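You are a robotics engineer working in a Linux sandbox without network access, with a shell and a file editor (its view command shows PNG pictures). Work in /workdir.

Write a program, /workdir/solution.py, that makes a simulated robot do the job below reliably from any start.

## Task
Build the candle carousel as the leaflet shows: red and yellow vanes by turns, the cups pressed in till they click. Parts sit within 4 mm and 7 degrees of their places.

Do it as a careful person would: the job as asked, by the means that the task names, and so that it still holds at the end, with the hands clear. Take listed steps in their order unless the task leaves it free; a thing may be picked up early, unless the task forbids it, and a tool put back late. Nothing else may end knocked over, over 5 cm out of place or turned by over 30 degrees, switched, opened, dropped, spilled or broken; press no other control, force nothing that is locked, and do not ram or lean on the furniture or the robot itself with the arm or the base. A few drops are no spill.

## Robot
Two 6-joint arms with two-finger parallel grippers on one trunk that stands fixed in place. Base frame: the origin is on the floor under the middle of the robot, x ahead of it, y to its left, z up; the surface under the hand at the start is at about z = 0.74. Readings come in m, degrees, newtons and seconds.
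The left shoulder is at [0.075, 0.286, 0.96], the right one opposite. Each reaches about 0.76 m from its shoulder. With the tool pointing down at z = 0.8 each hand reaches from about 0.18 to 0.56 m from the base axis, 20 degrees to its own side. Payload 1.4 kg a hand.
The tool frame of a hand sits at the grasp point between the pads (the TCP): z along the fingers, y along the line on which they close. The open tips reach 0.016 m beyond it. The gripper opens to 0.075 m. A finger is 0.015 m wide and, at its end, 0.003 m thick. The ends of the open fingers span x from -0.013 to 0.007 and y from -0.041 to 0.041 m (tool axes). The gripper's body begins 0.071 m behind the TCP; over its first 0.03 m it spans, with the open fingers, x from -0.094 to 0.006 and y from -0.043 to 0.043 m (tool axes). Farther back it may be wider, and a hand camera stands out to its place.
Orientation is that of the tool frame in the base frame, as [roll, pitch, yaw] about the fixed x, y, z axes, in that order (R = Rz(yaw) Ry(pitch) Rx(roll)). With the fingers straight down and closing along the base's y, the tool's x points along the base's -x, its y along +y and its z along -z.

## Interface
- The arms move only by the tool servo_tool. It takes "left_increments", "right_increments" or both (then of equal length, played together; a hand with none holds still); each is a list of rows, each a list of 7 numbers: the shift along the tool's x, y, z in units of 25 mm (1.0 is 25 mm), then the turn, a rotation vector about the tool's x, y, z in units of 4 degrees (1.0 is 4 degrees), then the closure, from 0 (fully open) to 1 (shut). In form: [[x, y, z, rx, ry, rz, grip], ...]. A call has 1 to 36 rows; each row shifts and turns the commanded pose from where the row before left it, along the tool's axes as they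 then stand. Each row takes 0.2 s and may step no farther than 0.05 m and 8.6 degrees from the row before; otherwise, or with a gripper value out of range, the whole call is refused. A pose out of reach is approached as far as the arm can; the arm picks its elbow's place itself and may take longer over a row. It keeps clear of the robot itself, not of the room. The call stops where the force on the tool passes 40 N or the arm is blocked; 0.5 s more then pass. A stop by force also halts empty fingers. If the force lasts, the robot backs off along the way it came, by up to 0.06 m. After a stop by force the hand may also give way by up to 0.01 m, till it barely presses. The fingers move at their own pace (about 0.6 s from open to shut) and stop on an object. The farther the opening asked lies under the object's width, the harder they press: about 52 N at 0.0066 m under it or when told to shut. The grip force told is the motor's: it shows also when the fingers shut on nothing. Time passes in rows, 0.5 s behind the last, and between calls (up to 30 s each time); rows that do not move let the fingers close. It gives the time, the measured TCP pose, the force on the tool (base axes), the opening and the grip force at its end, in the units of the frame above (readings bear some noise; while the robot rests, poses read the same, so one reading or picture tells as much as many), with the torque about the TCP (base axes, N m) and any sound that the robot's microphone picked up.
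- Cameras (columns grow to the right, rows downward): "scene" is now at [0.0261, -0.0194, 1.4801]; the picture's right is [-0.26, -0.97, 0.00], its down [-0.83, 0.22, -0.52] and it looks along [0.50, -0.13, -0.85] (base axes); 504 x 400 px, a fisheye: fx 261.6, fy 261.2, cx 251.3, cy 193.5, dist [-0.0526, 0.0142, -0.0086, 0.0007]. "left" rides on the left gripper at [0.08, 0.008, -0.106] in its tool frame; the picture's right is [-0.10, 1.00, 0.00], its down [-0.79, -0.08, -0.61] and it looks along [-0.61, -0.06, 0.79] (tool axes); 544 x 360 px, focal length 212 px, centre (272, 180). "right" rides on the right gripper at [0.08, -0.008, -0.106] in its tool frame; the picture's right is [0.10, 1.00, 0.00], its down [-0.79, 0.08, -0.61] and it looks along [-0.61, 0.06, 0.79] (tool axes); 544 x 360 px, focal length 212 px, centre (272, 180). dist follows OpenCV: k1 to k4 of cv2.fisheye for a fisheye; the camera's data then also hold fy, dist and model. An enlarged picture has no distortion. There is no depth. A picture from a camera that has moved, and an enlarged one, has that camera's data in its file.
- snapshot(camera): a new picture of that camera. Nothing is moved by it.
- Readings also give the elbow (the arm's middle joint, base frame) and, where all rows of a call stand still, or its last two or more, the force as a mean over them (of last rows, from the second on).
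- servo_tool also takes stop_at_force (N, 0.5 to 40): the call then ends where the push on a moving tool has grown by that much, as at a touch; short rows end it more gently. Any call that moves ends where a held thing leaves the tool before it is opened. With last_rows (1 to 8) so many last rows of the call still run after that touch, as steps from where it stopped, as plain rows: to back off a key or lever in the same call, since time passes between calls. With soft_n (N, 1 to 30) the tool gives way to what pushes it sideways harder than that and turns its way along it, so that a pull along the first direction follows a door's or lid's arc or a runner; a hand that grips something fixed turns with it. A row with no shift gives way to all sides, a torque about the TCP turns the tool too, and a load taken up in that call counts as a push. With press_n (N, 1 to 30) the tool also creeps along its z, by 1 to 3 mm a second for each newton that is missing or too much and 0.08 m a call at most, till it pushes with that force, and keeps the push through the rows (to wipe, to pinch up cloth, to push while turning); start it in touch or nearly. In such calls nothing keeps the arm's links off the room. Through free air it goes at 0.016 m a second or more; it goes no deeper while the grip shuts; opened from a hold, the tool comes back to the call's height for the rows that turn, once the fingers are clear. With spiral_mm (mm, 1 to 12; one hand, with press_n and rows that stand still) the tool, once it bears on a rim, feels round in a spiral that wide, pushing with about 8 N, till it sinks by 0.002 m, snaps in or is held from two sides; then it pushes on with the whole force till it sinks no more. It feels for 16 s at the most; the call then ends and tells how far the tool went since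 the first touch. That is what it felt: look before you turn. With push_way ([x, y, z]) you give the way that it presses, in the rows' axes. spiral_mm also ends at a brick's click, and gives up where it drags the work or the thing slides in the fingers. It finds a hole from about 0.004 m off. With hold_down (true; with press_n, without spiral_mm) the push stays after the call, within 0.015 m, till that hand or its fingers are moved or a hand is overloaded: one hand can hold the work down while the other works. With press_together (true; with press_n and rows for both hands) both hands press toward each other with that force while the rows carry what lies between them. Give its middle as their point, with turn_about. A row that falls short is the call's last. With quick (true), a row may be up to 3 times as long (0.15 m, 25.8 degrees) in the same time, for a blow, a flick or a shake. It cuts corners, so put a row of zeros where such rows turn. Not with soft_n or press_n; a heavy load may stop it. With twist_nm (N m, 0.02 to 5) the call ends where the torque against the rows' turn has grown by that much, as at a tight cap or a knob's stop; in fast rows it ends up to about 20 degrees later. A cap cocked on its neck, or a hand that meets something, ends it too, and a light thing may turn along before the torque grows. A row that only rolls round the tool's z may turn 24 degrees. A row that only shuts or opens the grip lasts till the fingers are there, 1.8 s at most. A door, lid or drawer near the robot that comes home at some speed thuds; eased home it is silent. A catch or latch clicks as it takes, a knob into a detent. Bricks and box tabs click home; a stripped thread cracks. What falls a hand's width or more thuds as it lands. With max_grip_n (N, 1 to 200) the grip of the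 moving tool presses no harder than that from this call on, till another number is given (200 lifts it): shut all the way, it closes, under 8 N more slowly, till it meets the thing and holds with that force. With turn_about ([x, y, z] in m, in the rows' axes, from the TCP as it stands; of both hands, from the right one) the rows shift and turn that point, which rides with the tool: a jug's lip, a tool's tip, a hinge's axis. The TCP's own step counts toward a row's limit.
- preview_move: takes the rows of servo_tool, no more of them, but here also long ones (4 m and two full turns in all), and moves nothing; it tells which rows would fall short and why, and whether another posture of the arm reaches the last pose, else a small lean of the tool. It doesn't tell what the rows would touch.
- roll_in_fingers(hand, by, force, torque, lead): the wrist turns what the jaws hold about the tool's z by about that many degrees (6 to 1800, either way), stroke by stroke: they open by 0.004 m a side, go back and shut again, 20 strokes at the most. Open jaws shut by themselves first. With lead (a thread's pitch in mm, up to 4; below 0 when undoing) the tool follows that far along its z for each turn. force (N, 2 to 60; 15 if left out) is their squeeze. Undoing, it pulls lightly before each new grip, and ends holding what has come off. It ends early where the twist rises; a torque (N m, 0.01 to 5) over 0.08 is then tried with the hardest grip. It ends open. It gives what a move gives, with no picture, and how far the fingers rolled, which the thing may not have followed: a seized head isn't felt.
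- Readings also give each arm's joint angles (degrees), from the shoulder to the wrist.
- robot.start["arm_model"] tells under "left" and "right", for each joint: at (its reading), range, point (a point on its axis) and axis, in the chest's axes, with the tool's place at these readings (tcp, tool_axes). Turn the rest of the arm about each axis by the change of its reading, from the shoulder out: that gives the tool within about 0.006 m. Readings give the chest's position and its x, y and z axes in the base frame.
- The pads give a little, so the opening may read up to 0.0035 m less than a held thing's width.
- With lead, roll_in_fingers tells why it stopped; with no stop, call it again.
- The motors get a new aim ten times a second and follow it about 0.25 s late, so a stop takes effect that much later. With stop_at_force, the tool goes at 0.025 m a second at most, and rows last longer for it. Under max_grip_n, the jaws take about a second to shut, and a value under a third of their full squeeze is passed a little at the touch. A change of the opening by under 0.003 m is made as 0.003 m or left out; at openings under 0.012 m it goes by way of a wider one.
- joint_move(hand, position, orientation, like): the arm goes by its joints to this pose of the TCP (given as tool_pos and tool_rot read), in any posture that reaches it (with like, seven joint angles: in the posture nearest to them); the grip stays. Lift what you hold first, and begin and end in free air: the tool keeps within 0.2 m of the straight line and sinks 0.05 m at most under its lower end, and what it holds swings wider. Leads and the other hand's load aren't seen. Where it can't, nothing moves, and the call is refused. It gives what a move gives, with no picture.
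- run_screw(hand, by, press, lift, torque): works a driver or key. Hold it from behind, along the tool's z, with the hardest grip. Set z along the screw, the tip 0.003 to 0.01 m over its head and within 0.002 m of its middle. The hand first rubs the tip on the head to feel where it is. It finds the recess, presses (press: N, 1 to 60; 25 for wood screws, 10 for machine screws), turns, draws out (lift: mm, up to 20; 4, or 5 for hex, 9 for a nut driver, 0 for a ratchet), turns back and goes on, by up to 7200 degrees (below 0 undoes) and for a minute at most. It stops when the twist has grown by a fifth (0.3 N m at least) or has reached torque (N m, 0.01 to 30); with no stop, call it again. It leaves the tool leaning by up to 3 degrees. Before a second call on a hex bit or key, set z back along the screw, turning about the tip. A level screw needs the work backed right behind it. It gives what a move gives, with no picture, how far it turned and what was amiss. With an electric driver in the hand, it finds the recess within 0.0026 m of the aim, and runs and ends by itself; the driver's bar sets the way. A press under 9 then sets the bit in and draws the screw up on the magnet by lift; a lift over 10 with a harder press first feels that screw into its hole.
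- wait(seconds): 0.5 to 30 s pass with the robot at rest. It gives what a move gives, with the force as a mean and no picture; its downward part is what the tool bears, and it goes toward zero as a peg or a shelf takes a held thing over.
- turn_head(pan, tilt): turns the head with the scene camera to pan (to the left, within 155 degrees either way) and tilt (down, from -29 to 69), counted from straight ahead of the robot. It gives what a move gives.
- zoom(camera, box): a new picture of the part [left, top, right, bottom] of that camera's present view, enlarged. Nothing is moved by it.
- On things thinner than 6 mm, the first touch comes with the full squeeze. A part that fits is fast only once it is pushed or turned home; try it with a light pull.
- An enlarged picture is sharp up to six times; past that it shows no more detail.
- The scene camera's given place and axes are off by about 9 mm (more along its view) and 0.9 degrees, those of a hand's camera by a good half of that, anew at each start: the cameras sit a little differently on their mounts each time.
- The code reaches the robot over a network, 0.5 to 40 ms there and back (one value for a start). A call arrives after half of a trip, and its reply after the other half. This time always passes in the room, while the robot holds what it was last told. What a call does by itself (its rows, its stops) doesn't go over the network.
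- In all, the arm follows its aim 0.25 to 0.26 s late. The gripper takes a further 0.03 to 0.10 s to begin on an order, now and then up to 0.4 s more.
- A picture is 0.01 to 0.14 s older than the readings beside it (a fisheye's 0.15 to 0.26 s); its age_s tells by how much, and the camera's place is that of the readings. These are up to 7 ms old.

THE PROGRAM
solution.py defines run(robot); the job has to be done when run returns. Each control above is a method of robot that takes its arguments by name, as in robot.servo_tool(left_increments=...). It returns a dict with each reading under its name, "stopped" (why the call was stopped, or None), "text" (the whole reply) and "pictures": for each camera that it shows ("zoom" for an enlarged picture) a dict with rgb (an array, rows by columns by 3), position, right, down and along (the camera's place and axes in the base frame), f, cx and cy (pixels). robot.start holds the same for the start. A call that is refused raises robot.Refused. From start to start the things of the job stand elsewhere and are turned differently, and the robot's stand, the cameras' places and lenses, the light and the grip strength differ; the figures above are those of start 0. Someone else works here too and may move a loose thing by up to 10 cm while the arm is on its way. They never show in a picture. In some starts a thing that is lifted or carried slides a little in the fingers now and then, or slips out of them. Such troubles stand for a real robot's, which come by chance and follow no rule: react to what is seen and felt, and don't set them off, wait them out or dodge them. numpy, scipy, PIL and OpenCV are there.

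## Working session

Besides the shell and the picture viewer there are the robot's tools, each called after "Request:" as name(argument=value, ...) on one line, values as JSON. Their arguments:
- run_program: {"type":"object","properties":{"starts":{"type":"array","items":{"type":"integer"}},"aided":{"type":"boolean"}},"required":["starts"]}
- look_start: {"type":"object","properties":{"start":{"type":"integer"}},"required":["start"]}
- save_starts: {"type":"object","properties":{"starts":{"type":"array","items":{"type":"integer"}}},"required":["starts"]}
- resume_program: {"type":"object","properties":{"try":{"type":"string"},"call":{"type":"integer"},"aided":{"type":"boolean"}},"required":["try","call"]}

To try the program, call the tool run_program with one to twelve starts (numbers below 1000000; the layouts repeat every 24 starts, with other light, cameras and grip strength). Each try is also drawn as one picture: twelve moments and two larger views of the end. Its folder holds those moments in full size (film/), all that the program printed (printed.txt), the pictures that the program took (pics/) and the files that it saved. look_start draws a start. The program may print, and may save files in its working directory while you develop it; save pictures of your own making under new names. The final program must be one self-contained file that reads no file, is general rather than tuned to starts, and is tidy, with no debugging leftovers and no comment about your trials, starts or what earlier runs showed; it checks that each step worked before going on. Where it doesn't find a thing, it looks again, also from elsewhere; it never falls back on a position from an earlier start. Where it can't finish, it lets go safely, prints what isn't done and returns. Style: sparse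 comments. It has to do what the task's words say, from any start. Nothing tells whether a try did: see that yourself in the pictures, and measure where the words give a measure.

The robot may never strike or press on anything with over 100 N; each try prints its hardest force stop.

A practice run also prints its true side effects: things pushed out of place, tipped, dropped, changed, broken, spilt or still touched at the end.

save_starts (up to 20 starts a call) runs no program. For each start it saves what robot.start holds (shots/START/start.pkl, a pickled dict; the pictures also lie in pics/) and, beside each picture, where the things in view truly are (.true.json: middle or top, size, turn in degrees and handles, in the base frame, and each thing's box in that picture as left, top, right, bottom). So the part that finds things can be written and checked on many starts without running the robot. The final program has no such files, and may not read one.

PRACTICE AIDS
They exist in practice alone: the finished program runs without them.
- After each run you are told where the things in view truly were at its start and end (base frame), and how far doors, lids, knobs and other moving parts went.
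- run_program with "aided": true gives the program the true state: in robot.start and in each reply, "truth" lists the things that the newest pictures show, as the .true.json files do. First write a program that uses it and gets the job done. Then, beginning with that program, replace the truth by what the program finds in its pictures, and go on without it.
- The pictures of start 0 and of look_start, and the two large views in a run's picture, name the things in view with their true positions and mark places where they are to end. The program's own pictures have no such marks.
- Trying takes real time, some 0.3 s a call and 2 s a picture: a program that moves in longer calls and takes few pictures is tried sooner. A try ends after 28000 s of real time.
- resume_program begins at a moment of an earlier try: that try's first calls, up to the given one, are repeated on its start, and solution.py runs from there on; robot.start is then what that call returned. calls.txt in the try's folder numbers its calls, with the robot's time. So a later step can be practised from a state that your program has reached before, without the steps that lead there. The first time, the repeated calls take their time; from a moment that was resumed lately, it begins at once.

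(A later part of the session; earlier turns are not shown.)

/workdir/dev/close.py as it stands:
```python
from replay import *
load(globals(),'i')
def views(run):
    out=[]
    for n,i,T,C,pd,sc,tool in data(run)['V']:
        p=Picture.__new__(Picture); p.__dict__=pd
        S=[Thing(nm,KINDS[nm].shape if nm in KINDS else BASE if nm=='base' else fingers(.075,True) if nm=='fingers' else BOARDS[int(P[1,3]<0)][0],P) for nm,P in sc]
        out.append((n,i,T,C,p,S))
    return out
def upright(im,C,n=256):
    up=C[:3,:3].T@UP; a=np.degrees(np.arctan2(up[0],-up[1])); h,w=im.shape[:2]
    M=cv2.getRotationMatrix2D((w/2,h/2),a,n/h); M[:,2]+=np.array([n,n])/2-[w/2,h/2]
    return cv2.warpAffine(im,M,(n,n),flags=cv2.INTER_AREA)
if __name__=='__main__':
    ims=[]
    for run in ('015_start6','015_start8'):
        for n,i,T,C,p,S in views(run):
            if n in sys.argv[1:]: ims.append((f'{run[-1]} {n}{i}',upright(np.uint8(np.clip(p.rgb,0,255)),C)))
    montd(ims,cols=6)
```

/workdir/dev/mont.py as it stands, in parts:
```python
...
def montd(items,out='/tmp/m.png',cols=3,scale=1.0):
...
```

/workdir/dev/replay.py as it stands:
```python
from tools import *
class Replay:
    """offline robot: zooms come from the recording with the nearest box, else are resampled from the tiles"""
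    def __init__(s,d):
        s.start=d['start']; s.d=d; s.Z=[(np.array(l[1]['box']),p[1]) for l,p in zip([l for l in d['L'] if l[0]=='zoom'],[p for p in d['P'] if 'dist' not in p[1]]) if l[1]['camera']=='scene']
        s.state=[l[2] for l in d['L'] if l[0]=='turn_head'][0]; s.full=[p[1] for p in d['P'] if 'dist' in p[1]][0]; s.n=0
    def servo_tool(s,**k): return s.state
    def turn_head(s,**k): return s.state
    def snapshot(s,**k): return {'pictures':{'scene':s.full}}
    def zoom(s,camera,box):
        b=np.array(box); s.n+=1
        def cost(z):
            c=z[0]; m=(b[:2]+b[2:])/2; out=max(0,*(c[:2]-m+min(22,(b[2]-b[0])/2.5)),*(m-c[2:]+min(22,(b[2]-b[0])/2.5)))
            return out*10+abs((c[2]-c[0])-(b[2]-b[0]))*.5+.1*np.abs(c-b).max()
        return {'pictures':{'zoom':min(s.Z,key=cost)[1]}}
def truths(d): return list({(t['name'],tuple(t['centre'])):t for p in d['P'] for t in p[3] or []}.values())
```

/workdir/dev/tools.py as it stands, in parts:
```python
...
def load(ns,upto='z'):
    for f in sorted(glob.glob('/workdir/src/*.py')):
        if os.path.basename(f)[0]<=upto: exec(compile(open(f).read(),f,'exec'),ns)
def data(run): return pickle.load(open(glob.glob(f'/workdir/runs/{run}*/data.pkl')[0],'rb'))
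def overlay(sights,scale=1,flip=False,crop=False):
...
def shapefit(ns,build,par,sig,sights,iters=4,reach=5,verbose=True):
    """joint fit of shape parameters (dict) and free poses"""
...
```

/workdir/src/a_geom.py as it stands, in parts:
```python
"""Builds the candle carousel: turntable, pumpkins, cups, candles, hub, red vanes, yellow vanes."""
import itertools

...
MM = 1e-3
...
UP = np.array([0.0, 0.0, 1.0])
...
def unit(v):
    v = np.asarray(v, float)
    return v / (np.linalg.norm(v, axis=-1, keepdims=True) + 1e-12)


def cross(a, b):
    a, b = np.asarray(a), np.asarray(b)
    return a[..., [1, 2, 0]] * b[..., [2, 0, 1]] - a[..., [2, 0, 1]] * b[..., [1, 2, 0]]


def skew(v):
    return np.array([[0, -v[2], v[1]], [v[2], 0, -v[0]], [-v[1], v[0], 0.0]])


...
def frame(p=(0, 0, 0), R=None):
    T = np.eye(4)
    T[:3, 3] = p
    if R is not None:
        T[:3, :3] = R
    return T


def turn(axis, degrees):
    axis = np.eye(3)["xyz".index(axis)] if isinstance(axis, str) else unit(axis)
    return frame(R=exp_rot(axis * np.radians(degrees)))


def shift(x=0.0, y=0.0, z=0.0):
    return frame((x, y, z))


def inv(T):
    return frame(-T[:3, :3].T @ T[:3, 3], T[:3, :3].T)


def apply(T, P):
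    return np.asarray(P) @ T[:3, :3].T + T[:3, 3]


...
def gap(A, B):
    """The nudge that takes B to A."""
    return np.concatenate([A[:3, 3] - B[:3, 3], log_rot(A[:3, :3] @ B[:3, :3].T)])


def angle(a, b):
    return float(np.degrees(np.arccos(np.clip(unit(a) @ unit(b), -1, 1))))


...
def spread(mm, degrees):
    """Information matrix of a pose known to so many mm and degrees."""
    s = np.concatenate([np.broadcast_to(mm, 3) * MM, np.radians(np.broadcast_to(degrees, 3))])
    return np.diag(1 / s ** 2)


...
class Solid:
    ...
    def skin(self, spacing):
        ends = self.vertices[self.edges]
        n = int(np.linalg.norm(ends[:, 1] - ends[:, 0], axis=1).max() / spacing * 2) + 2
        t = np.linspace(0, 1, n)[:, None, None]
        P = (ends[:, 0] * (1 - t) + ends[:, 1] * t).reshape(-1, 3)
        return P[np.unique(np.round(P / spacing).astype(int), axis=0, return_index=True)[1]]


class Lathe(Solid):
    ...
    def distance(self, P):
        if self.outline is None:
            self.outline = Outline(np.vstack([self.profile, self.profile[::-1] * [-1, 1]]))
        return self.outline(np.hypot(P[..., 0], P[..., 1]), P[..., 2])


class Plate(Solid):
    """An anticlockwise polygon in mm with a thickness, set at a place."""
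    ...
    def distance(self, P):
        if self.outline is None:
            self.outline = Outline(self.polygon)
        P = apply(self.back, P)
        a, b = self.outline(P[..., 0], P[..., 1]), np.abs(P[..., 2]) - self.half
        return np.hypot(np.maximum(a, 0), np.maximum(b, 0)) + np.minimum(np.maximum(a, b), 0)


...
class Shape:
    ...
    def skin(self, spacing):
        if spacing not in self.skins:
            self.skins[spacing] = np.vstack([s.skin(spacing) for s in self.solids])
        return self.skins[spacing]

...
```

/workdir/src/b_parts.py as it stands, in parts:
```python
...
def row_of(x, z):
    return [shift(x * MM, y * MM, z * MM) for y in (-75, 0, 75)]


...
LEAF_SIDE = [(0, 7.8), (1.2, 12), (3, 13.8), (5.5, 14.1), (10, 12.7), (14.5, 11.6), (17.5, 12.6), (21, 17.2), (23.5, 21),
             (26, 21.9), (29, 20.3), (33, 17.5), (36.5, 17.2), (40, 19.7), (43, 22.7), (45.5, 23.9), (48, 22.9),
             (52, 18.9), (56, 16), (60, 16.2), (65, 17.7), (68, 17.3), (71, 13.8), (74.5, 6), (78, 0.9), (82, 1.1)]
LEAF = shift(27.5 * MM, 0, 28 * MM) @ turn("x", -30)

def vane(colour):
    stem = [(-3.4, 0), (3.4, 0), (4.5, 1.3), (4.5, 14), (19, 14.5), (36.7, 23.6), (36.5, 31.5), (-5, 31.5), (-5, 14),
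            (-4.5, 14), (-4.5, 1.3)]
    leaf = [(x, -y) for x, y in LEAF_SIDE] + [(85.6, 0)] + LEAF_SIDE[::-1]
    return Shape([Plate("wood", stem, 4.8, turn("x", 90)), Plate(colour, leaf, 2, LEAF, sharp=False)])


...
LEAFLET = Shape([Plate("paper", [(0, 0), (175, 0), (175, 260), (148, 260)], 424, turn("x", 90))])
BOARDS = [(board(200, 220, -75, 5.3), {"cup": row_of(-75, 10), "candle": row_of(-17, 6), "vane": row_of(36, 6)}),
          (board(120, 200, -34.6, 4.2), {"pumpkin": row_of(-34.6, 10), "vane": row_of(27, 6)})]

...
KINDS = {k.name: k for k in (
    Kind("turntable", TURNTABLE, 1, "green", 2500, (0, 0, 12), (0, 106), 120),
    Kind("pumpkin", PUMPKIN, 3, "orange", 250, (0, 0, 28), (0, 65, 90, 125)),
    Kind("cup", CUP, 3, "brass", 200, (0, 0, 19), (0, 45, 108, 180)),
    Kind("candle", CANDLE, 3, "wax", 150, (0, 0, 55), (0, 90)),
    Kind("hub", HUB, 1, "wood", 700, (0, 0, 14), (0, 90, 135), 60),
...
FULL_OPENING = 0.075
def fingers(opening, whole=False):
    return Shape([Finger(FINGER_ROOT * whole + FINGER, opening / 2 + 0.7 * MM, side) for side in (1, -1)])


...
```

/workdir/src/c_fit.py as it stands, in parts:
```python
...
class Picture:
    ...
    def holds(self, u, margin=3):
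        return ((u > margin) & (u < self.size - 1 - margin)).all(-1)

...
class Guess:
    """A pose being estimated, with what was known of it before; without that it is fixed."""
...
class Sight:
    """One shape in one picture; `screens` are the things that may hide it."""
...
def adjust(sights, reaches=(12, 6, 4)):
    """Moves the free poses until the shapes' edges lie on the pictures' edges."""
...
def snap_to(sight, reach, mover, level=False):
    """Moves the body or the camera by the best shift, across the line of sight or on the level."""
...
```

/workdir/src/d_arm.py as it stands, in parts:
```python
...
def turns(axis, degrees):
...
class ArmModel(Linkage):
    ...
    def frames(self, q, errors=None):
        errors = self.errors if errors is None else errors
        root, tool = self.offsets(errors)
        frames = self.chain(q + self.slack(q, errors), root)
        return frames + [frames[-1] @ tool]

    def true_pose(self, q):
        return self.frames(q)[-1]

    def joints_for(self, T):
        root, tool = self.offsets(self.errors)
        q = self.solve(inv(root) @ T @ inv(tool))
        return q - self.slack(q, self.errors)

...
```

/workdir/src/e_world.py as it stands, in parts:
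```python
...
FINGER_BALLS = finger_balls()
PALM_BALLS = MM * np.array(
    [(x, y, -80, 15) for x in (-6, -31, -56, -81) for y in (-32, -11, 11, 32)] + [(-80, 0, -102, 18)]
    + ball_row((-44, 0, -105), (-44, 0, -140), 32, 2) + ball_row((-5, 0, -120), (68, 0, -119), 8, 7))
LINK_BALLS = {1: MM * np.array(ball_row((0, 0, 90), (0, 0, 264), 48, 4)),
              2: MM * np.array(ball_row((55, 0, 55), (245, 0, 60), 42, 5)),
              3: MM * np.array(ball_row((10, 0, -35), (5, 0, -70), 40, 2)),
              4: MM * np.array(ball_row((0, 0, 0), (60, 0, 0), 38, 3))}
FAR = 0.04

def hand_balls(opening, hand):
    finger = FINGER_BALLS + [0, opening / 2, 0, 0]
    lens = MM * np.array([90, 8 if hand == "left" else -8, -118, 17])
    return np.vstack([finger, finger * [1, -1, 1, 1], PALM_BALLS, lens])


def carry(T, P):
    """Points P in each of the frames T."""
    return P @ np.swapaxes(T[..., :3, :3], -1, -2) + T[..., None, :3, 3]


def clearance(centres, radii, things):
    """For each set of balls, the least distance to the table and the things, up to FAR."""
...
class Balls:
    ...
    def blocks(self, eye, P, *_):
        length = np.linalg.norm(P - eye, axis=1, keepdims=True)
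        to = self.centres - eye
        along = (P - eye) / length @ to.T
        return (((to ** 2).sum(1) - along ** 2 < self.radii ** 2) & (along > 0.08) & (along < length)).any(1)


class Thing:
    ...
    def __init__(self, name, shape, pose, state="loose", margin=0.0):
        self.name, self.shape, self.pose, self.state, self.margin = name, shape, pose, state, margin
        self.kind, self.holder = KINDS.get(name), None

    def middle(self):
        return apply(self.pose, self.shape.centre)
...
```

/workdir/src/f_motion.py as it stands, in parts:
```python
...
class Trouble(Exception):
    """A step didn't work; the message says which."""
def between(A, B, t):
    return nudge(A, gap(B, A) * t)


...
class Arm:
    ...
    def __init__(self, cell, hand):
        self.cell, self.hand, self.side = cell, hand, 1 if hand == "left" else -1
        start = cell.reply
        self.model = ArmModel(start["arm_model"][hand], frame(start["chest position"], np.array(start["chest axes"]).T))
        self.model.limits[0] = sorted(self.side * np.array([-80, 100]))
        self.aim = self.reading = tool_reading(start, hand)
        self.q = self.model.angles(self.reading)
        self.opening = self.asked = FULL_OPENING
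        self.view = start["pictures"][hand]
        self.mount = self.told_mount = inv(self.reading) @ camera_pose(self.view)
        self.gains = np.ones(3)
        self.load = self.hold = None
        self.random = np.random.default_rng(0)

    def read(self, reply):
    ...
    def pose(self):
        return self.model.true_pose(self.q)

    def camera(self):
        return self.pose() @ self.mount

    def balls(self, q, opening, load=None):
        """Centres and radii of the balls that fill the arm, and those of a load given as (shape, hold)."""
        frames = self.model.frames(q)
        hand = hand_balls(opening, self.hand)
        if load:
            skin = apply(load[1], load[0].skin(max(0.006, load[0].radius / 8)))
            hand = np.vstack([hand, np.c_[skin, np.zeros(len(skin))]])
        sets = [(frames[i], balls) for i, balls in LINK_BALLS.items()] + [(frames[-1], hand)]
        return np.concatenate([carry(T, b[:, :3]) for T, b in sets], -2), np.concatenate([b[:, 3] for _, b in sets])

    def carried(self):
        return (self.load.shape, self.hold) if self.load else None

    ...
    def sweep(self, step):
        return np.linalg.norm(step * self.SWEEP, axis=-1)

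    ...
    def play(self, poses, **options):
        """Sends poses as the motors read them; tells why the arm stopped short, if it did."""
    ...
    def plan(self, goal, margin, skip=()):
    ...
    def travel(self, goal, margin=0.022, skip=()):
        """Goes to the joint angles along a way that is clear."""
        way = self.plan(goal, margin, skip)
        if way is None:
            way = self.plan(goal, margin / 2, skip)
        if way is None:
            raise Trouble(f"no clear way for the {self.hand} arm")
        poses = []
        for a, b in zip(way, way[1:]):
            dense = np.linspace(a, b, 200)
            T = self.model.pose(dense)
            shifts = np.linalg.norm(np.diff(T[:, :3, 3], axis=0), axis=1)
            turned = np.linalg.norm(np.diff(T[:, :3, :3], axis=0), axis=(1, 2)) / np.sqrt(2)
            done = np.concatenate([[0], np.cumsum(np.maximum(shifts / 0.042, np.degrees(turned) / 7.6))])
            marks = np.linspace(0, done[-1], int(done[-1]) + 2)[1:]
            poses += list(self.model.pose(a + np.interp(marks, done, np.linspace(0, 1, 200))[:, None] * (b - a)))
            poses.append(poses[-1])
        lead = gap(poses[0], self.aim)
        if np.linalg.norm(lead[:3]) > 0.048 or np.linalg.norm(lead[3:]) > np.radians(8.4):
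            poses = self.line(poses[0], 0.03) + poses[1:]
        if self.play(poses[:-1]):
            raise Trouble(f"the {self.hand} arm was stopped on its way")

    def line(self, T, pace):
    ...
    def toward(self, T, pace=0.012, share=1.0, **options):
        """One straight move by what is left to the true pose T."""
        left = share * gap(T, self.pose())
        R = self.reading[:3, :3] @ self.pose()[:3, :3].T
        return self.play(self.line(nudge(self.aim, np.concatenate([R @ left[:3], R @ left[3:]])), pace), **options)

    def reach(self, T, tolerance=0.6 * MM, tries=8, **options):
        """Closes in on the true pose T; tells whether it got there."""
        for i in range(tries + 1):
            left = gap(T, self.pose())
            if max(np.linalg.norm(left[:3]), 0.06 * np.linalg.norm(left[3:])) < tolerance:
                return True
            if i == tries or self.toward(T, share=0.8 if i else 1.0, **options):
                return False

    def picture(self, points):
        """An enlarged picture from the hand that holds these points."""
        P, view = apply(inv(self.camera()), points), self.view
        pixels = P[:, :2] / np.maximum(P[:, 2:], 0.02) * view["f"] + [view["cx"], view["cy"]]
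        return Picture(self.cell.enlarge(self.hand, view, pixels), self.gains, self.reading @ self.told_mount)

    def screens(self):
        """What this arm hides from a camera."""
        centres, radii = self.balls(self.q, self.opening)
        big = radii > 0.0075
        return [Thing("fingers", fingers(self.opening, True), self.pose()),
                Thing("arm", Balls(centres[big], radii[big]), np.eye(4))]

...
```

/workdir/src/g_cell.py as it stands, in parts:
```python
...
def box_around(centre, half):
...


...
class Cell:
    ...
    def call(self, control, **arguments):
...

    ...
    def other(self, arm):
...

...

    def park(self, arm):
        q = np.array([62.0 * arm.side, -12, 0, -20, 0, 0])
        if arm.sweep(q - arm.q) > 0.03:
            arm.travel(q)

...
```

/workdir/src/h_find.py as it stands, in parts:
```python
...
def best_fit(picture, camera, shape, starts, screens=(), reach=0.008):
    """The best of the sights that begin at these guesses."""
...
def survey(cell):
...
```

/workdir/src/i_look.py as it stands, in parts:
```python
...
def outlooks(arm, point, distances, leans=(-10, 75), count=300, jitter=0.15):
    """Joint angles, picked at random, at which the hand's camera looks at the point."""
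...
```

View /tmp/m.png

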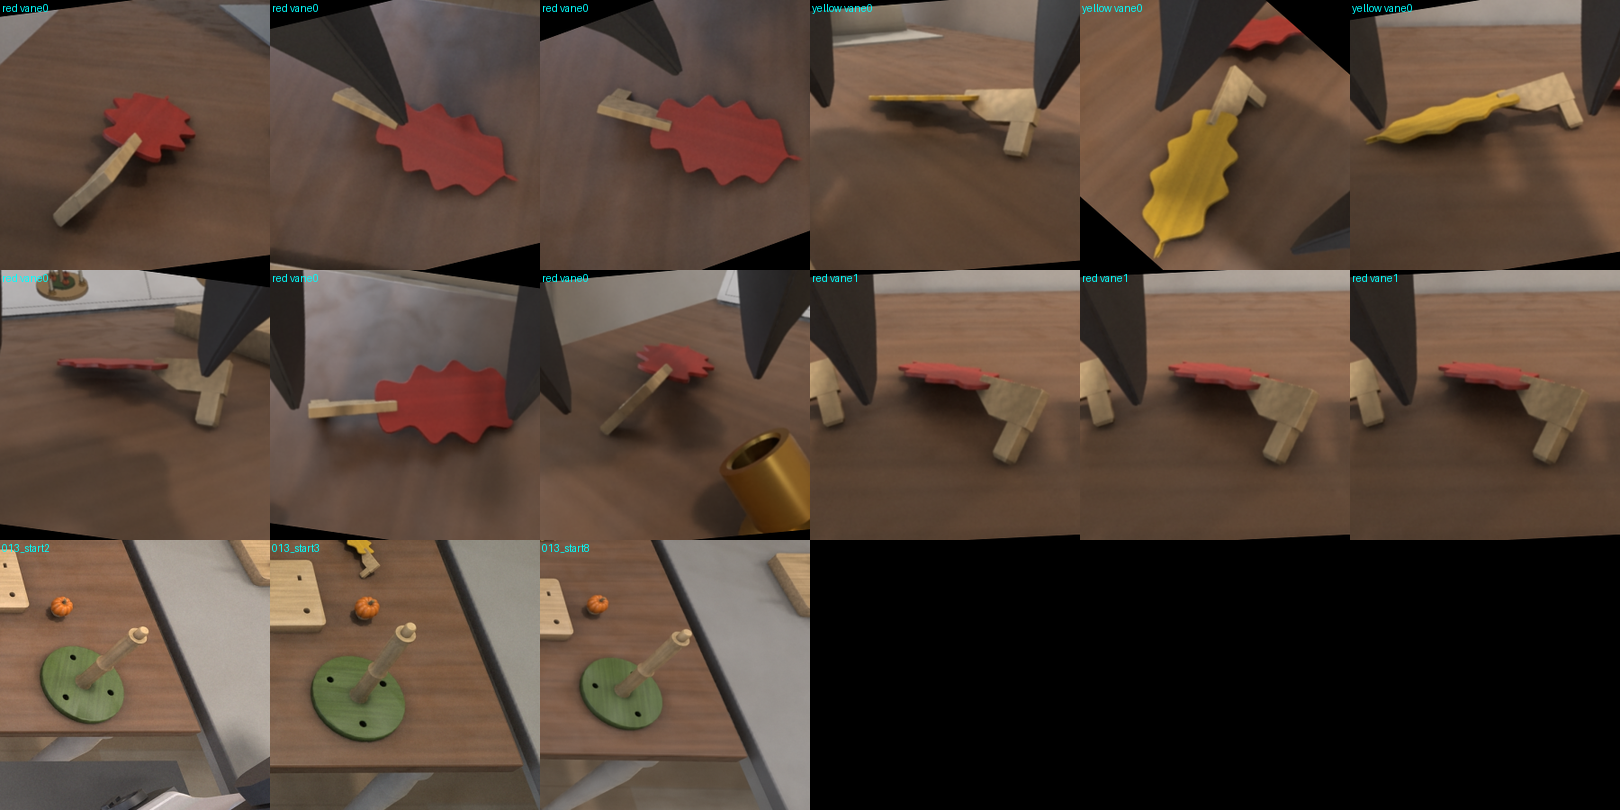

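```bash
cd /workdir/dev && cat > fit_vane2.py <<'E'
from close import *
par=dict(lx=27.5,lz=28,tw=-30,lt=2,st=4.8,b=-6.5,pw=4.5,pl=14,top=31.5,top2=31.5,ex=36.6,ez=23.6,kx=19,kz=14.3,ch=1.2,tip=85.6)
for i,(x,y) in enumerate(LEAF_SIDE[:-1]): par[f'y{i}']=y
def build(p):
    half=[(x,p[f'y{i}']) for i,(x,_) in enumerate(LEAF_SIDE[:-1])]+[(82,1.1)]
    leaf=[(x,-y) for x,y in half]+[(p['tip'],0)]+half[::-1]; w,c,L=p['pw'],p['ch'],p['pl']
    stem=[(-w+c,0),(w-c,0),(w,c),(w,L),(p['kx'],p['kz']),(p['ex'],p['ez']),(p['ex'],p['top2']),(p['b'],p['top']),(p['b'],L),(-w,L),(-w,c)]
    return Shape([Plate('wood',stem,p['st'],turn('x',90)),Plate('leaf',leaf,p['lt'],shift(p['lx']*MM,0,p['lz']*MM)@turn('x',p['tw']),sharp=False)])
SS=[]
for run in ('015_start6','015_start8'):
    B={}
    for n,i,T,C,p,S in views(run):
        if 'vane' in n:
            g=B.setdefault((n,i),(Guess(T,spread([8,8,2],5)),[]))
            s=Sight(p,Guess(C,spread(.8,.1)),build(par),g[0],[x for x in S if x.name!='fingers' or True],400); g[1].append(s)
    for g,ss in B.values():
        snap_to(ss[1],40,g,level=True)
        for s in ss: snap_to(s,20,s.camera)
        adjust(ss,(14,8,6)); SS+=ss
print(np.array([s.score for s in SS]))
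for r in (10,8,6,5): par=shapefit(globals(),build,par,{'*':1.5,'tw':3,'kx':3,'ez':3,**{f'y{i}':.4 for i in range(30)}},SS,reach=r,verbose=r==5)
for s in SS[::3]: print(Rotation.from_matrix(s.body.pose[:3,:3]).as_euler('xyz',degrees=True),apply(s.body.pose,s.shape.skin(.002))[:,2].min()*1000)
montd([(i,upright(overlay([s]),s.camera.pose,300)) for i,s in enumerate(SS[:10])],cols=5)
E
python3 fit_vane2.py
```

```text
[0.7  0.88 0.83 0.75 0.82 0.79 0.69 0.79 0.74 0.72 0.72 0.71]
score 0.77 lx=26.57(0.10) lz=27.13(0.09) tw=-31.11(0.14) lt=1.08(0.06) st=4.83(0.03) b=-5.87(0.05) pw=4.67(0.03) pl=14.24(0.07) top=30.97(0.09) top2=30.65(0.10) ex=36.05(0.10) ez=23.10(0.12) kx=18.22(0.23) kz=14.26(0.09) ch=0.54(0.14) tip=85.42(0.37) y0=8.26(0.33) y1=11.99(0.23) y2=13.57(0.14) y3=14.19(0.11) y4=12.86(0.11) y5=11.76(0.11) y6=12.39(0.13) y7=16.74(0.17) y8=20.75(0.15) y9=21.89(0.13) y10=20.55(0.13) y11=17.74(0.12) y12=17.10(0.12) y13=19.39(0.14) y14=22.40(0.14) y15=23.78(0.13) y16=23.07(0.14) y17=18.91(0.14) y18=16.05(0.12) y19=16.09(0.11) y20=17.66(0.11) y21=17.44(0.14) y22=13.96(0.20) y23=6.74(0.24) y24=0.16(0.14)
[ 41.5   10.54 -12.08] 739.81163326778
[ 40.61  11.03 103.12] 738.5802588977135
[41.99 10.24 25.62] 740.2819995144665
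[39.97 10.8  31.2 ] 738.5003056755319
```

View /tmp/m.png

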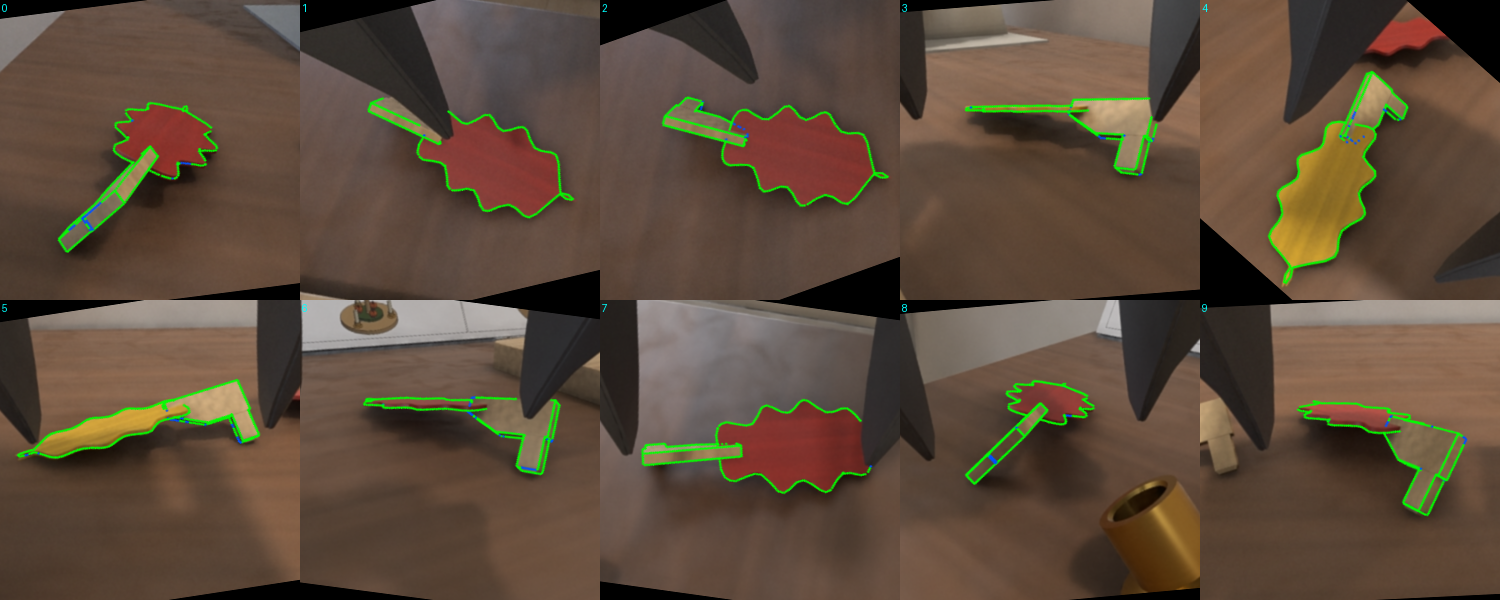

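```bash
cd /workdir && python3 - <<'E'
s=open('src/b_parts.py').read()
s=s.replace('LEAF = shift(27.5 * MM, 0, 28 * MM) @ turn("x", -30)','LEAF = shift(26.6 * MM, 0, 27.2 * MM) @ turn("x", -30.5)')
s=s.replace('''    stem = [(-3.4, 0), (3.4, 0), (4.5, 1.3), (4.5, 14), (19, 14.5), (36.7, 23.6), (36.5, 31.5), (-5, 31.5), (-5, 14),
            (-4.5, 14), (-4.5, 1.3)]''','''    stem = [(-3.8, 0), (3.8, 0), (4.6, 0.9), (4.6, 14.2), (18.2, 14.2), (36, 23.1), (36, 30.8), (-5.9, 30.9), (-5.9, 14.2),
            (-4.6, 14.2), (-4.6, 0.9)]''').replace("Plate(colour, leaf, 2, LEAF","Plate(colour, leaf, 1.5, LEAF")
s=s.replace('"cup": row_of(-75, 10)','"cup": row_of(-75, 9.5)').replace('"pumpkin": row_of(-34.6, 10)','"pumpkin": row_of(-34.6, 9.3)')
s=s.replace('(0, 0, 28), (0, 65, 90, 125))','(0, 0, 28), (0, 72, 100, 125))').replace('(0, 45, 108, 180)','(0, 42, 75, 108, 180)')
open('src/b_parts.py','w').write(s)

s=open('src/e_world.py').read()
a=s.index('def hand_balls'); b=s.index('def carry')
s=s[:a]+'''def hand_balls(opening, hand):
    lens = MM * np.array([90, 8 if hand == "left" else -8, -118, 17])
    balls = np.vstack([FINGER_BALLS, FINGER_BALLS * [1, -1, 1, 1], PALM_BALLS, lens])
    moving = np.repeat([0.5, -0.5, 0], [len(FINGER_BALLS), len(FINGER_BALLS), len(PALM_BALLS) + 1])
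    return balls[:, :3] + np.multiply.outer(np.multiply.outer(opening, moving), [0, 1, 0]), balls[:, 3]


'''+s[b:]
s=s.replace('''        self.kind, self.holder = KINDS.get(name), None
''','''        self.kind, self.holder = KINDS.get(name), None
        self.parent = self.socket = self.seat = None
''')
open('src/e_world.py','w').write(s)

s=open('src/f_motion.py').read()
a=s.index('        frames = self.model.frames(q)\n        hand = hand_balls'); b=s.index('    def carried')
s=s[:a]+'''        frames = self.model.frames(q)
        sets = [(frames[i], b[:, :3], b[:, 3]) for i, b in LINK_BALLS.items()] + [(frames[-1], *hand_balls(opening, self.hand))]
        if load:
            skin = apply(load[1], load[0].skin(max(0.006, load[0].radius / 8)))
            sets.append((frames[-1], skin, np.zeros(len(skin))))
        return np.concatenate([carry(T, P) for T, P, _ in sets], -2), np.concatenate([r for _, _, r in sets])

'''+s[b:]
s=s.replace('''        self.model.limits[0] = sorted(self.side * np.array([-80, 100]))
''','''        self.model.limits[0] = sorted(self.side * np.array([-80, 100]))
        self.model.limits[2, 0] = -68
''')
a=s.index('    def reach(self'); b=s.index('    def picture(self')
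s=s[:a]+'''    def reach(self, T, tolerance=(1, 1, 1), axes=np.eye(3), tries=8, point=(0, 0, 0)):
        """Closes in on the true pose T till a point of the tool is within so many mm along the axes."""
        for i in range(tries + 1):
            now = self.pose()
            off = np.abs((apply(T, point) - apply(now, point)) @ axes) / MM
            if (off < tolerance).all() and np.linalg.norm(gap(T, now)[3:]) < np.radians(0.9):
                return True
            if i < tries:
                self.step(T, 0.8 if i else 1.0)
        return False

    def step(self, T, share=1.0):
        why = self.toward(T, share=share)
        if why:
            raise Trouble(f"the {self.hand} hand was stopped ({why})")

    def glide(self, T, stride=0.02):
        """Goes straight to the true pose T, setting itself right after each stride."""
        start = self.pose()
        n = int(np.linalg.norm(T[:3, 3] - start[:3, 3]) / stride) + 1
        for i in range(n):
            self.step(between(start, T, (i + 1) / n))

'''+s[b:]
s=s.replace('''        if self.play(poses[:-1]):
            raise Trouble(f"the {self.hand} arm was stopped on its way")
''','''        why = self.play(poses[:-1])
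        if why:
            raise Trouble(f"the {self.hand} arm was stopped on its way ({why})")
''')
open('src/f_motion.py','w').write(s)

s=open('src/i_look.py').read()
s+='''

def known_about(T, origin, mm, degrees):
    """Information on a pose at `origin` that is uncertain by so much along and about the axes of T."""
    A = np.kron(np.eye(2), T[:3, :3])
    A[:3, 3:] = -skew(origin - T[:3, 3]) @ T[:3, :3]
    return np.linalg.inv(A @ np.linalg.inv(spread(mm, degrees)) @ A.T)


def in_fingers(arm, looseness=1.0):
    return known_about(arm.pose(), arm.load.pose[:3, 3], (2 * looseness, 0.7, 2 * looseness), (2.5, 4 * looseness, 2.5))


def standing(thing):
    """What is known of a thing that isn't in a hand."""
    if thing.state != "loose":
        return spread([3, 3, 1.5], [0.6, 0.6, 4])
    if angle(thing.pose[:3, 2], UP) < 5:
        return spread([6, 6, 1.2], [1.5, 1.5, 8])
    return known_about(frame(thing.middle()), thing.pose[:3, 3], [6, 6, 2], 6)


def whole_of(thing):
    return apply(thing.pose, box_around(thing.shape.centre, thing.shape.half + 0.014))


def observe(cell, viewers, known, focus, reach=5 * MM):
    """Fits things to new pictures of the focus, trusting the first camera's place; gives each thing's score."""
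    bodies = {thing: Guess(thing.pose, information) for thing, information in known.items()}
    sights, scales = [], []
    for viewer in viewers:
        camera = Guess(viewer.camera(), spread(2.5, 0.3) if sights else None)
        picture, eye = viewer.picture(focus), camera.pose[:3, 3]
        scales.append(picture.f / np.linalg.norm(focus.mean(0) - eye))
        for i, (thing, body) in enumerate(bodies.items()):
            sight = Sight(picture, camera, thing.shape, body, cell.screens(eye, thing.middle(), thing.shape.radius, [thing]), 300)
            sight.thing = thing
            sights.append(sight)
            if camera.known is None or not i:
                snap_to(sight, int(np.clip(reach * scales[-1], 4, 80)), camera if len(scales) > 1 else body)
        for reaches in ((int(np.clip(0.003 * scales[-1], 6, 16)), 7), (5, 4) if viewer is viewers[-1] else ()):
            adjust(sights, reaches)
            for thing, body in bodies.items():
                thing.pose = body.pose
    cell.settle(bodies)
    cell.last = sights
    counts = np.array([[len(s.points) * (s.thing is t) for s in sights] for t in bodies])
    return counts @ [s.score for s in sights] / (counts.sum(1) + 10)


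def look_at_load(cell, arm):
    """Finds how the thing lies in the fingers; tells whether it is there."""
    thing, tool = arm.load, arm.pose()
    camera = Guess(arm.camera())
    starts = [tool @ turn("y", tilt) @ arm.hold for tilt in (0, -12, 12, -28, 28)]
    starts = [Guess(T, known_about(tool, T[:3, 3], (5, 1, 5), (4, 10, 4))) for T in starts]
    picture = arm.picture(whole_of(thing))
    sight = best_fit(picture, camera, thing.shape, starts, cell.screens(camera.pose[:3, 3], tool[:3, 3], 0.01, [thing]), 0.01)
    cell.last = [sight]
    if sight.score > 0.4:
        thing.pose = sight.body.pose
        cell.settle([thing])
    return sight.score > 0.4


def in_sight(cell, eye, points, but=(), more=()):
    """The share of the points that nothing hides from the eye."""
    hidden = np.zeros(len(points), bool)
    for t in [*cell.screens(eye, points.mean(0), 0.03, but), *more]:
        back = inv(t.pose)
        hidden |= t.shape.blocks(apply(back, eye), apply(back, points), 2 * MM, -0.4 * MM)
    return 1 - hidden.mean()


def post_lookout(cell, arm, points, but):
    """Sends the idle hand to where it sees the points across the working hand's line of sight."""
    idle, middle = cell.other(arm), points.mean(0)
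    q = outlooks(idle, middle, (0.2, 0.36), (0, 75), 500)
    eyes = (idle.model.true_pose(q) @ idle.mount)[:, :3, 3]
    rays = unit(eyes - middle)
    costs = (np.abs(rays @ unit(arm.camera()[:3, 3] - middle)) + 2 * np.maximum(0.4 - rays[:, 2], 0)
             + 1.5 * np.linalg.norm(eyes - middle, axis=1) + 0.2 * idle.sweep(q - idle.q))
    clear = np.nonzero(idle.clearance(q, FULL_OPENING) > 0.028)[0] if len(q) else []
    best = sorted(clear, key=lambda i: costs[i])[:25]
    best.sort(key=lambda i: costs[i] - 3 * in_sight(cell, eyes[i], points, but))
    idle.asked = FULL_OPENING
    for i in best[:3]:
        if idle.plan(q[i], 0.022) is not None:
            idle.travel(q[i])
            cell.call("wait", seconds=0.5)
            return idle
    return cell.head
'''
open('src/i_look.py','w').write(s)

s=open('src/g_cell.py').read()
s=s.replace('''    def park(self, arm):''','''    def children(self, parent):
        return [t for t in self.things if t.parent is parent]

    def settle(self, moved):
        """Brings holds, seats and all that rides on these things in line with their new poses."""
        for thing in moved:
            for arm in self.arms:
                if arm.load is thing:
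                    arm.hold = inv(arm.pose()) @ thing.pose
            if thing.parent:
                thing.seat = inv(thing.parent.pose) @ thing.pose
            for child in self.children(thing):
                if child not in moved:
                    child.pose = thing.pose @ child.seat
                    self.settle([child])

    def park(self, arm):''')
open('src/g_cell.py','w').write(s)
E
cat > src/j_grips.py <<'E'


# ---------------------------------------------------------------- ways to hold a part

BACK = 0.055
SPARES = (0.016, 0.009)


def pinch(point, closing, pointing, depth):
    """The part's pose in the tool frame when the pads meet it at the point, `depth` mm beyond the TCP."""
    R = np.array([cross(closing, pointing), closing, pointing]).T
    return inv(frame((np.array(point) - depth * np.array(pointing)) * MM, R))


def fan(first, second, degrees):
    return [np.cos(a) * np.array(first) + np.sin(a) * np.array(second) for a in np.radians(degrees)]


def round_pinches(spots):
    return [(pinch((0, 0, z), (0, side, 0), way, depth), 2 * r, cost + 0.02 * depth)
            for z, r, cost in spots for way in fan(-UP, (1, 0, 0), range(0, 181, 10)) for side in (1, -1) for depth in (2, 9)]


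def vane_pinches():
    x, y, z = LEAF[:3, :3].T
    on_leaf, circuit = (lambda *p: apply(LEAF, np.array(p) * MM) / MM), range(0, 360, 10)
    spots = [((6, 0, 23), (0, 1, 0), fan((1, 0, 0), UP, circuit), 4.8, 0.0),
             ((15, 0, 24), (0, 1, 0), fan((1, 0, 0), UP, circuit), 4.8, 0.0),
             (on_leaf(28, 0, 0), z, fan(x, y, circuit), 1.5, 0.0),
             (on_leaf(46, 0, 0), z, fan(x, y, circuit), 1.5, 0.1),
             (on_leaf(64, 0, 0), z, fan(x, y, circuit), 1.5, 0.3)]
    return [(pinch(point, side * np.array(closing), way, depth), width, cost + 0.02 * depth)
            for point, closing, ways, width, cost in spots for way in ways for side in (1, -1) for depth in (3, 10)]


class Grips:
    """The pinches that touch the shape with the pads alone; `spins` are the turns that a round shape doesn't show."""

    def __init__(self, shape, pinches, is_round):
        skin, kept = shape.skin(0.0025), []
        for hold, width, cost in pinches:
            P = apply(hold, skin)
            shut, ajar = fingers(width * MM, True), fingers(min(width * MM + SPARES[1], FULL_OPENING), True)
            balls = hand_balls(0.0, "left")
            palm = shape.distance(apply(inv(hold), balls[0][-len(PALM_BALLS) - 1:])) - balls[1][-len(PALM_BALLS) - 1:]
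            if (shut.distance(P).min() > -0.2 * MM and palm.min() > 0.008
                    and ajar.distance(P + np.array([0, 0.008, 0.016, 0.03])[:, None, None] * UP).min() > 0.0025):
                kept.append((hold, width * MM, cost))
        self.holds, self.widths, self.costs = (np.array(x) for x in zip(*kept))
        self.spins = turns(2, np.arange(0, 360, 10 if is_round else 360))


@functools.lru_cache(None)
def grips_of(name):
    kind = KINDS[name]
    spots = {"turntable": [(45, 10.4, 0), (68, 10.4, 0), (125, 10.2, 0.3)], "pumpkin": [(27, 16.3, 0)],
             "cup": [(28, 12, 0), (13.6, 19, 0.6)], "candle": [(62, 8, 0), (42, 8, 0.1), (20, 8, 0.3)],
             "hub": [(28, 10.9, 0), (11, 29, 0.2)]}.get(name)
    return Grips(kind.shape, round_pinches(spots) if spots else vane_pinches(), bool(spots))


class Stance:
    """An arm with a part at `pose`, held as `hold`; `opening` is how wide the fingers go to take it or let go."""

    def __init__(self, cost, arm, pose, hold, width, opening):
        self.cost, self.arm, self.pose, self.hold, self.width, self.opening = cost, arm, pose, hold, width, opening
        self.tool = pose @ inv(hold)


def stance_costs(arm, tools, widths, rise, skip, least=1.5 * MM):
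    """What it costs to come to each tool pose along the fingers, and to go up from it by `rise`; and the opening."""
    ways = np.stack([tools, tools @ shift(z=-0.4 * BACK), tools @ shift(z=-BACK), shift(z=0.5 * rise) @ tools,
                     shift(z=rise) @ tools, shift(z=-0.004) @ tools])
    q = arm.model.joints_for(ways)
    room = arm.model.room(q).min(0)
    costs, openings = np.full(len(tools), np.inf), np.zeros(len(tools))
    for n, spare in enumerate(SPARES):
        live = np.nonzero((room > 3) & (costs > 1.2))[0]
        wide, clear = np.minimum(widths + spare, FULL_OPENING), np.full(len(tools), FAR)
        for k in range(5):
            if len(live):
                found = arm.clearance(q[k, live], (wide if k < 3 else widths)[live], skip=skip, mate=False)
                clear[live] = np.minimum(clear[live], found)
                live = live[found > least]
        cost = 0.003 / np.maximum(clear[live], 0.5 * MM) + 5 / room[live] + 0.4 * n
        better = live[cost < costs[live]]
        costs[live], openings[better] = np.minimum(costs[live], cost), wide[better]
    return costs, openings


def stances(arm, poses, holds, widths, spins, rise, skip, most=900):
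    """For each hold the best stance at one of the poses, or None."""
    posed = (np.array(poses)[:, None] @ spins).reshape(-1, 4, 4)
    tools = posed @ np.linalg.inv(holds)[:, None]
    room = arm.model.room(arm.model.joints_for(tools))
    rank = np.argsort(np.argsort(-room, axis=1), axis=1)
    i, j = np.nonzero(room > 3)
    order = np.argsort(rank[i, j] % 3 * 100 + rank[i, j], kind="stable")[:most]
    i, j = i[order], j[order]
    found = [None] * len(holds)
    if len(i):
        costs, openings = stance_costs(arm, tools[i, j], widths[i], rise, skip)
        for k in np.argsort(-costs):
            if np.isfinite(costs[k]):
                found[i[k]] = Stance(costs[k], arm, posed[j[k]], holds[i[k]], widths[i[k]], openings[k])
                found[i[k]].place = j[k] // len(spins)
    return found
E
sed -i 's/^import itertools/import functools\nimport itertools/' src/a_geom.py
cat > dev/world.py <<'E'
from replay import *
import time
load(globals(),'y')
def world(run):
    """offline cell with the survey done (cached)"""
    d=data(run); c=Cell(Replay(d)); survey(c)
    for a in c.arms: a.q=np.array([62.0 * a.side, -12, 0, -20, 0, 0])
    return c
E
cd dev; python3 t_find.py 013_start2 013_start3 013_start6 013_start7 013_start8 013_start11 014_start1 014_start4
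```

```text
013_start2 12s 14 20  tur:0.81/4 redH:0.80/4 redH:0.79/3 pum:0.68/2 pum:0.67/4 pum:0.67/2 yelH:0.83/2 yel:0.74/3 yel:0.56/3 canH:0.71/3 canH:0.71/3 canH:0.69/4 cup:0.77/?0 cup:0.75/4 cup:0.72/?0 hub:0.87/1
013_start3 9s 12 21  tur:0.82/2 redH:0.84/10 redH:0.78/2 red:0.75/3 pum:0.70/3 pum:0.65/2 pum:0.63/3 yelH:0.88/10 yel:0.85/2 yelH:0.81/3 canH:0.70/2 canH:0.69/2 canH:0.68/2 cup:0.76/?0 cup:0.75/?0 cup:0.74/2 hub:0.86/2
013_start6 15s 16 21  tur:0.82/8 red:0.86/5 redH:0.80/4 redH:0.77/5 pum:0.74/5 pum:0.71/5 pum:0.67/6 yel:0.84/6 yelH:0.83/5 yel:0.54/6 canH:0.71/4 canH:0.71/3 canH:0.70/4 cup:0.75/?0 cup:0.74/5 cup:0.73/?0 hub:0.87/4
013_start7 13s 14 20  tur:0.82/3 redH:0.79/3 redH:0.76/2 redH:0.73/3 pum:0.75/18!67~0 pum:0.73/1 pum:0.63/1 yel:0.91/1 yel:0.83/15 yelH:0.82/2 canH:0.71/3 canH:0.69/3 canH:0.69/3 cup:0.75/?0 cup:0.74/?0 cup:0.71/4
013_start8 16s 17 20  tur:0.78/9 red:0.83/7 red:0.83/7 redH:0.78/7 pum:0.74/7!40~0 pum:0.71/5 pum:0.68/5!49~0 yel:0.90/5 yel:0.85/11 yelH:0.80/6 canH:0.70/4 canH:0.70/4 canH:0.70/6 cup:0.75/?41 cup:0.73/?0 cup:0.55/23
013_start11 15s 14 21  tur:0.83/1 redH:0.79/2 redH:0.78/2 redH:0.77/2 pum:0.71/2 pum:0.70/1 pum:0.66/2 yelH:0.85/2 yel:0.83/1 yelH:0.81/2 canH:0.72/2 canH:0.72/2 canH:0.70/1 cup:0.79/3 cup:0.76/?0 cup:0.74/?0 hub:0.88/1
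014_start1 13s 14 21  tur:0.80/3 redH:0.79/3 red:0.78/4 redH:0.78/3 pum:0.74/1 pum:0.66/2 pum:0.65/2 yelH:0.83/4 yelH:0.82/3 yelH:0.82/1 canH:0.74/2 canH:0.73/2 canH:0.69/3 cup:0.70/?0 cup:0.69/4 cup:0.68/?0 hub:0.80/2
014_start4 12s 12 21  tur:0.80/5 redH:0.79/3 red:0.79/2 red:0.76/15 pum:0.68/4 pum:0.64/4 pum:0.62/4!60~0 yelH:0.85/3 yel:0.83/5 yelH:0.80/2 canH:0.70/1 canH:0.69/1 canH:0.69/1 cup:0.74/?0 cup:0.74/2 cup:0.73/?0 hub:0.87/2
```

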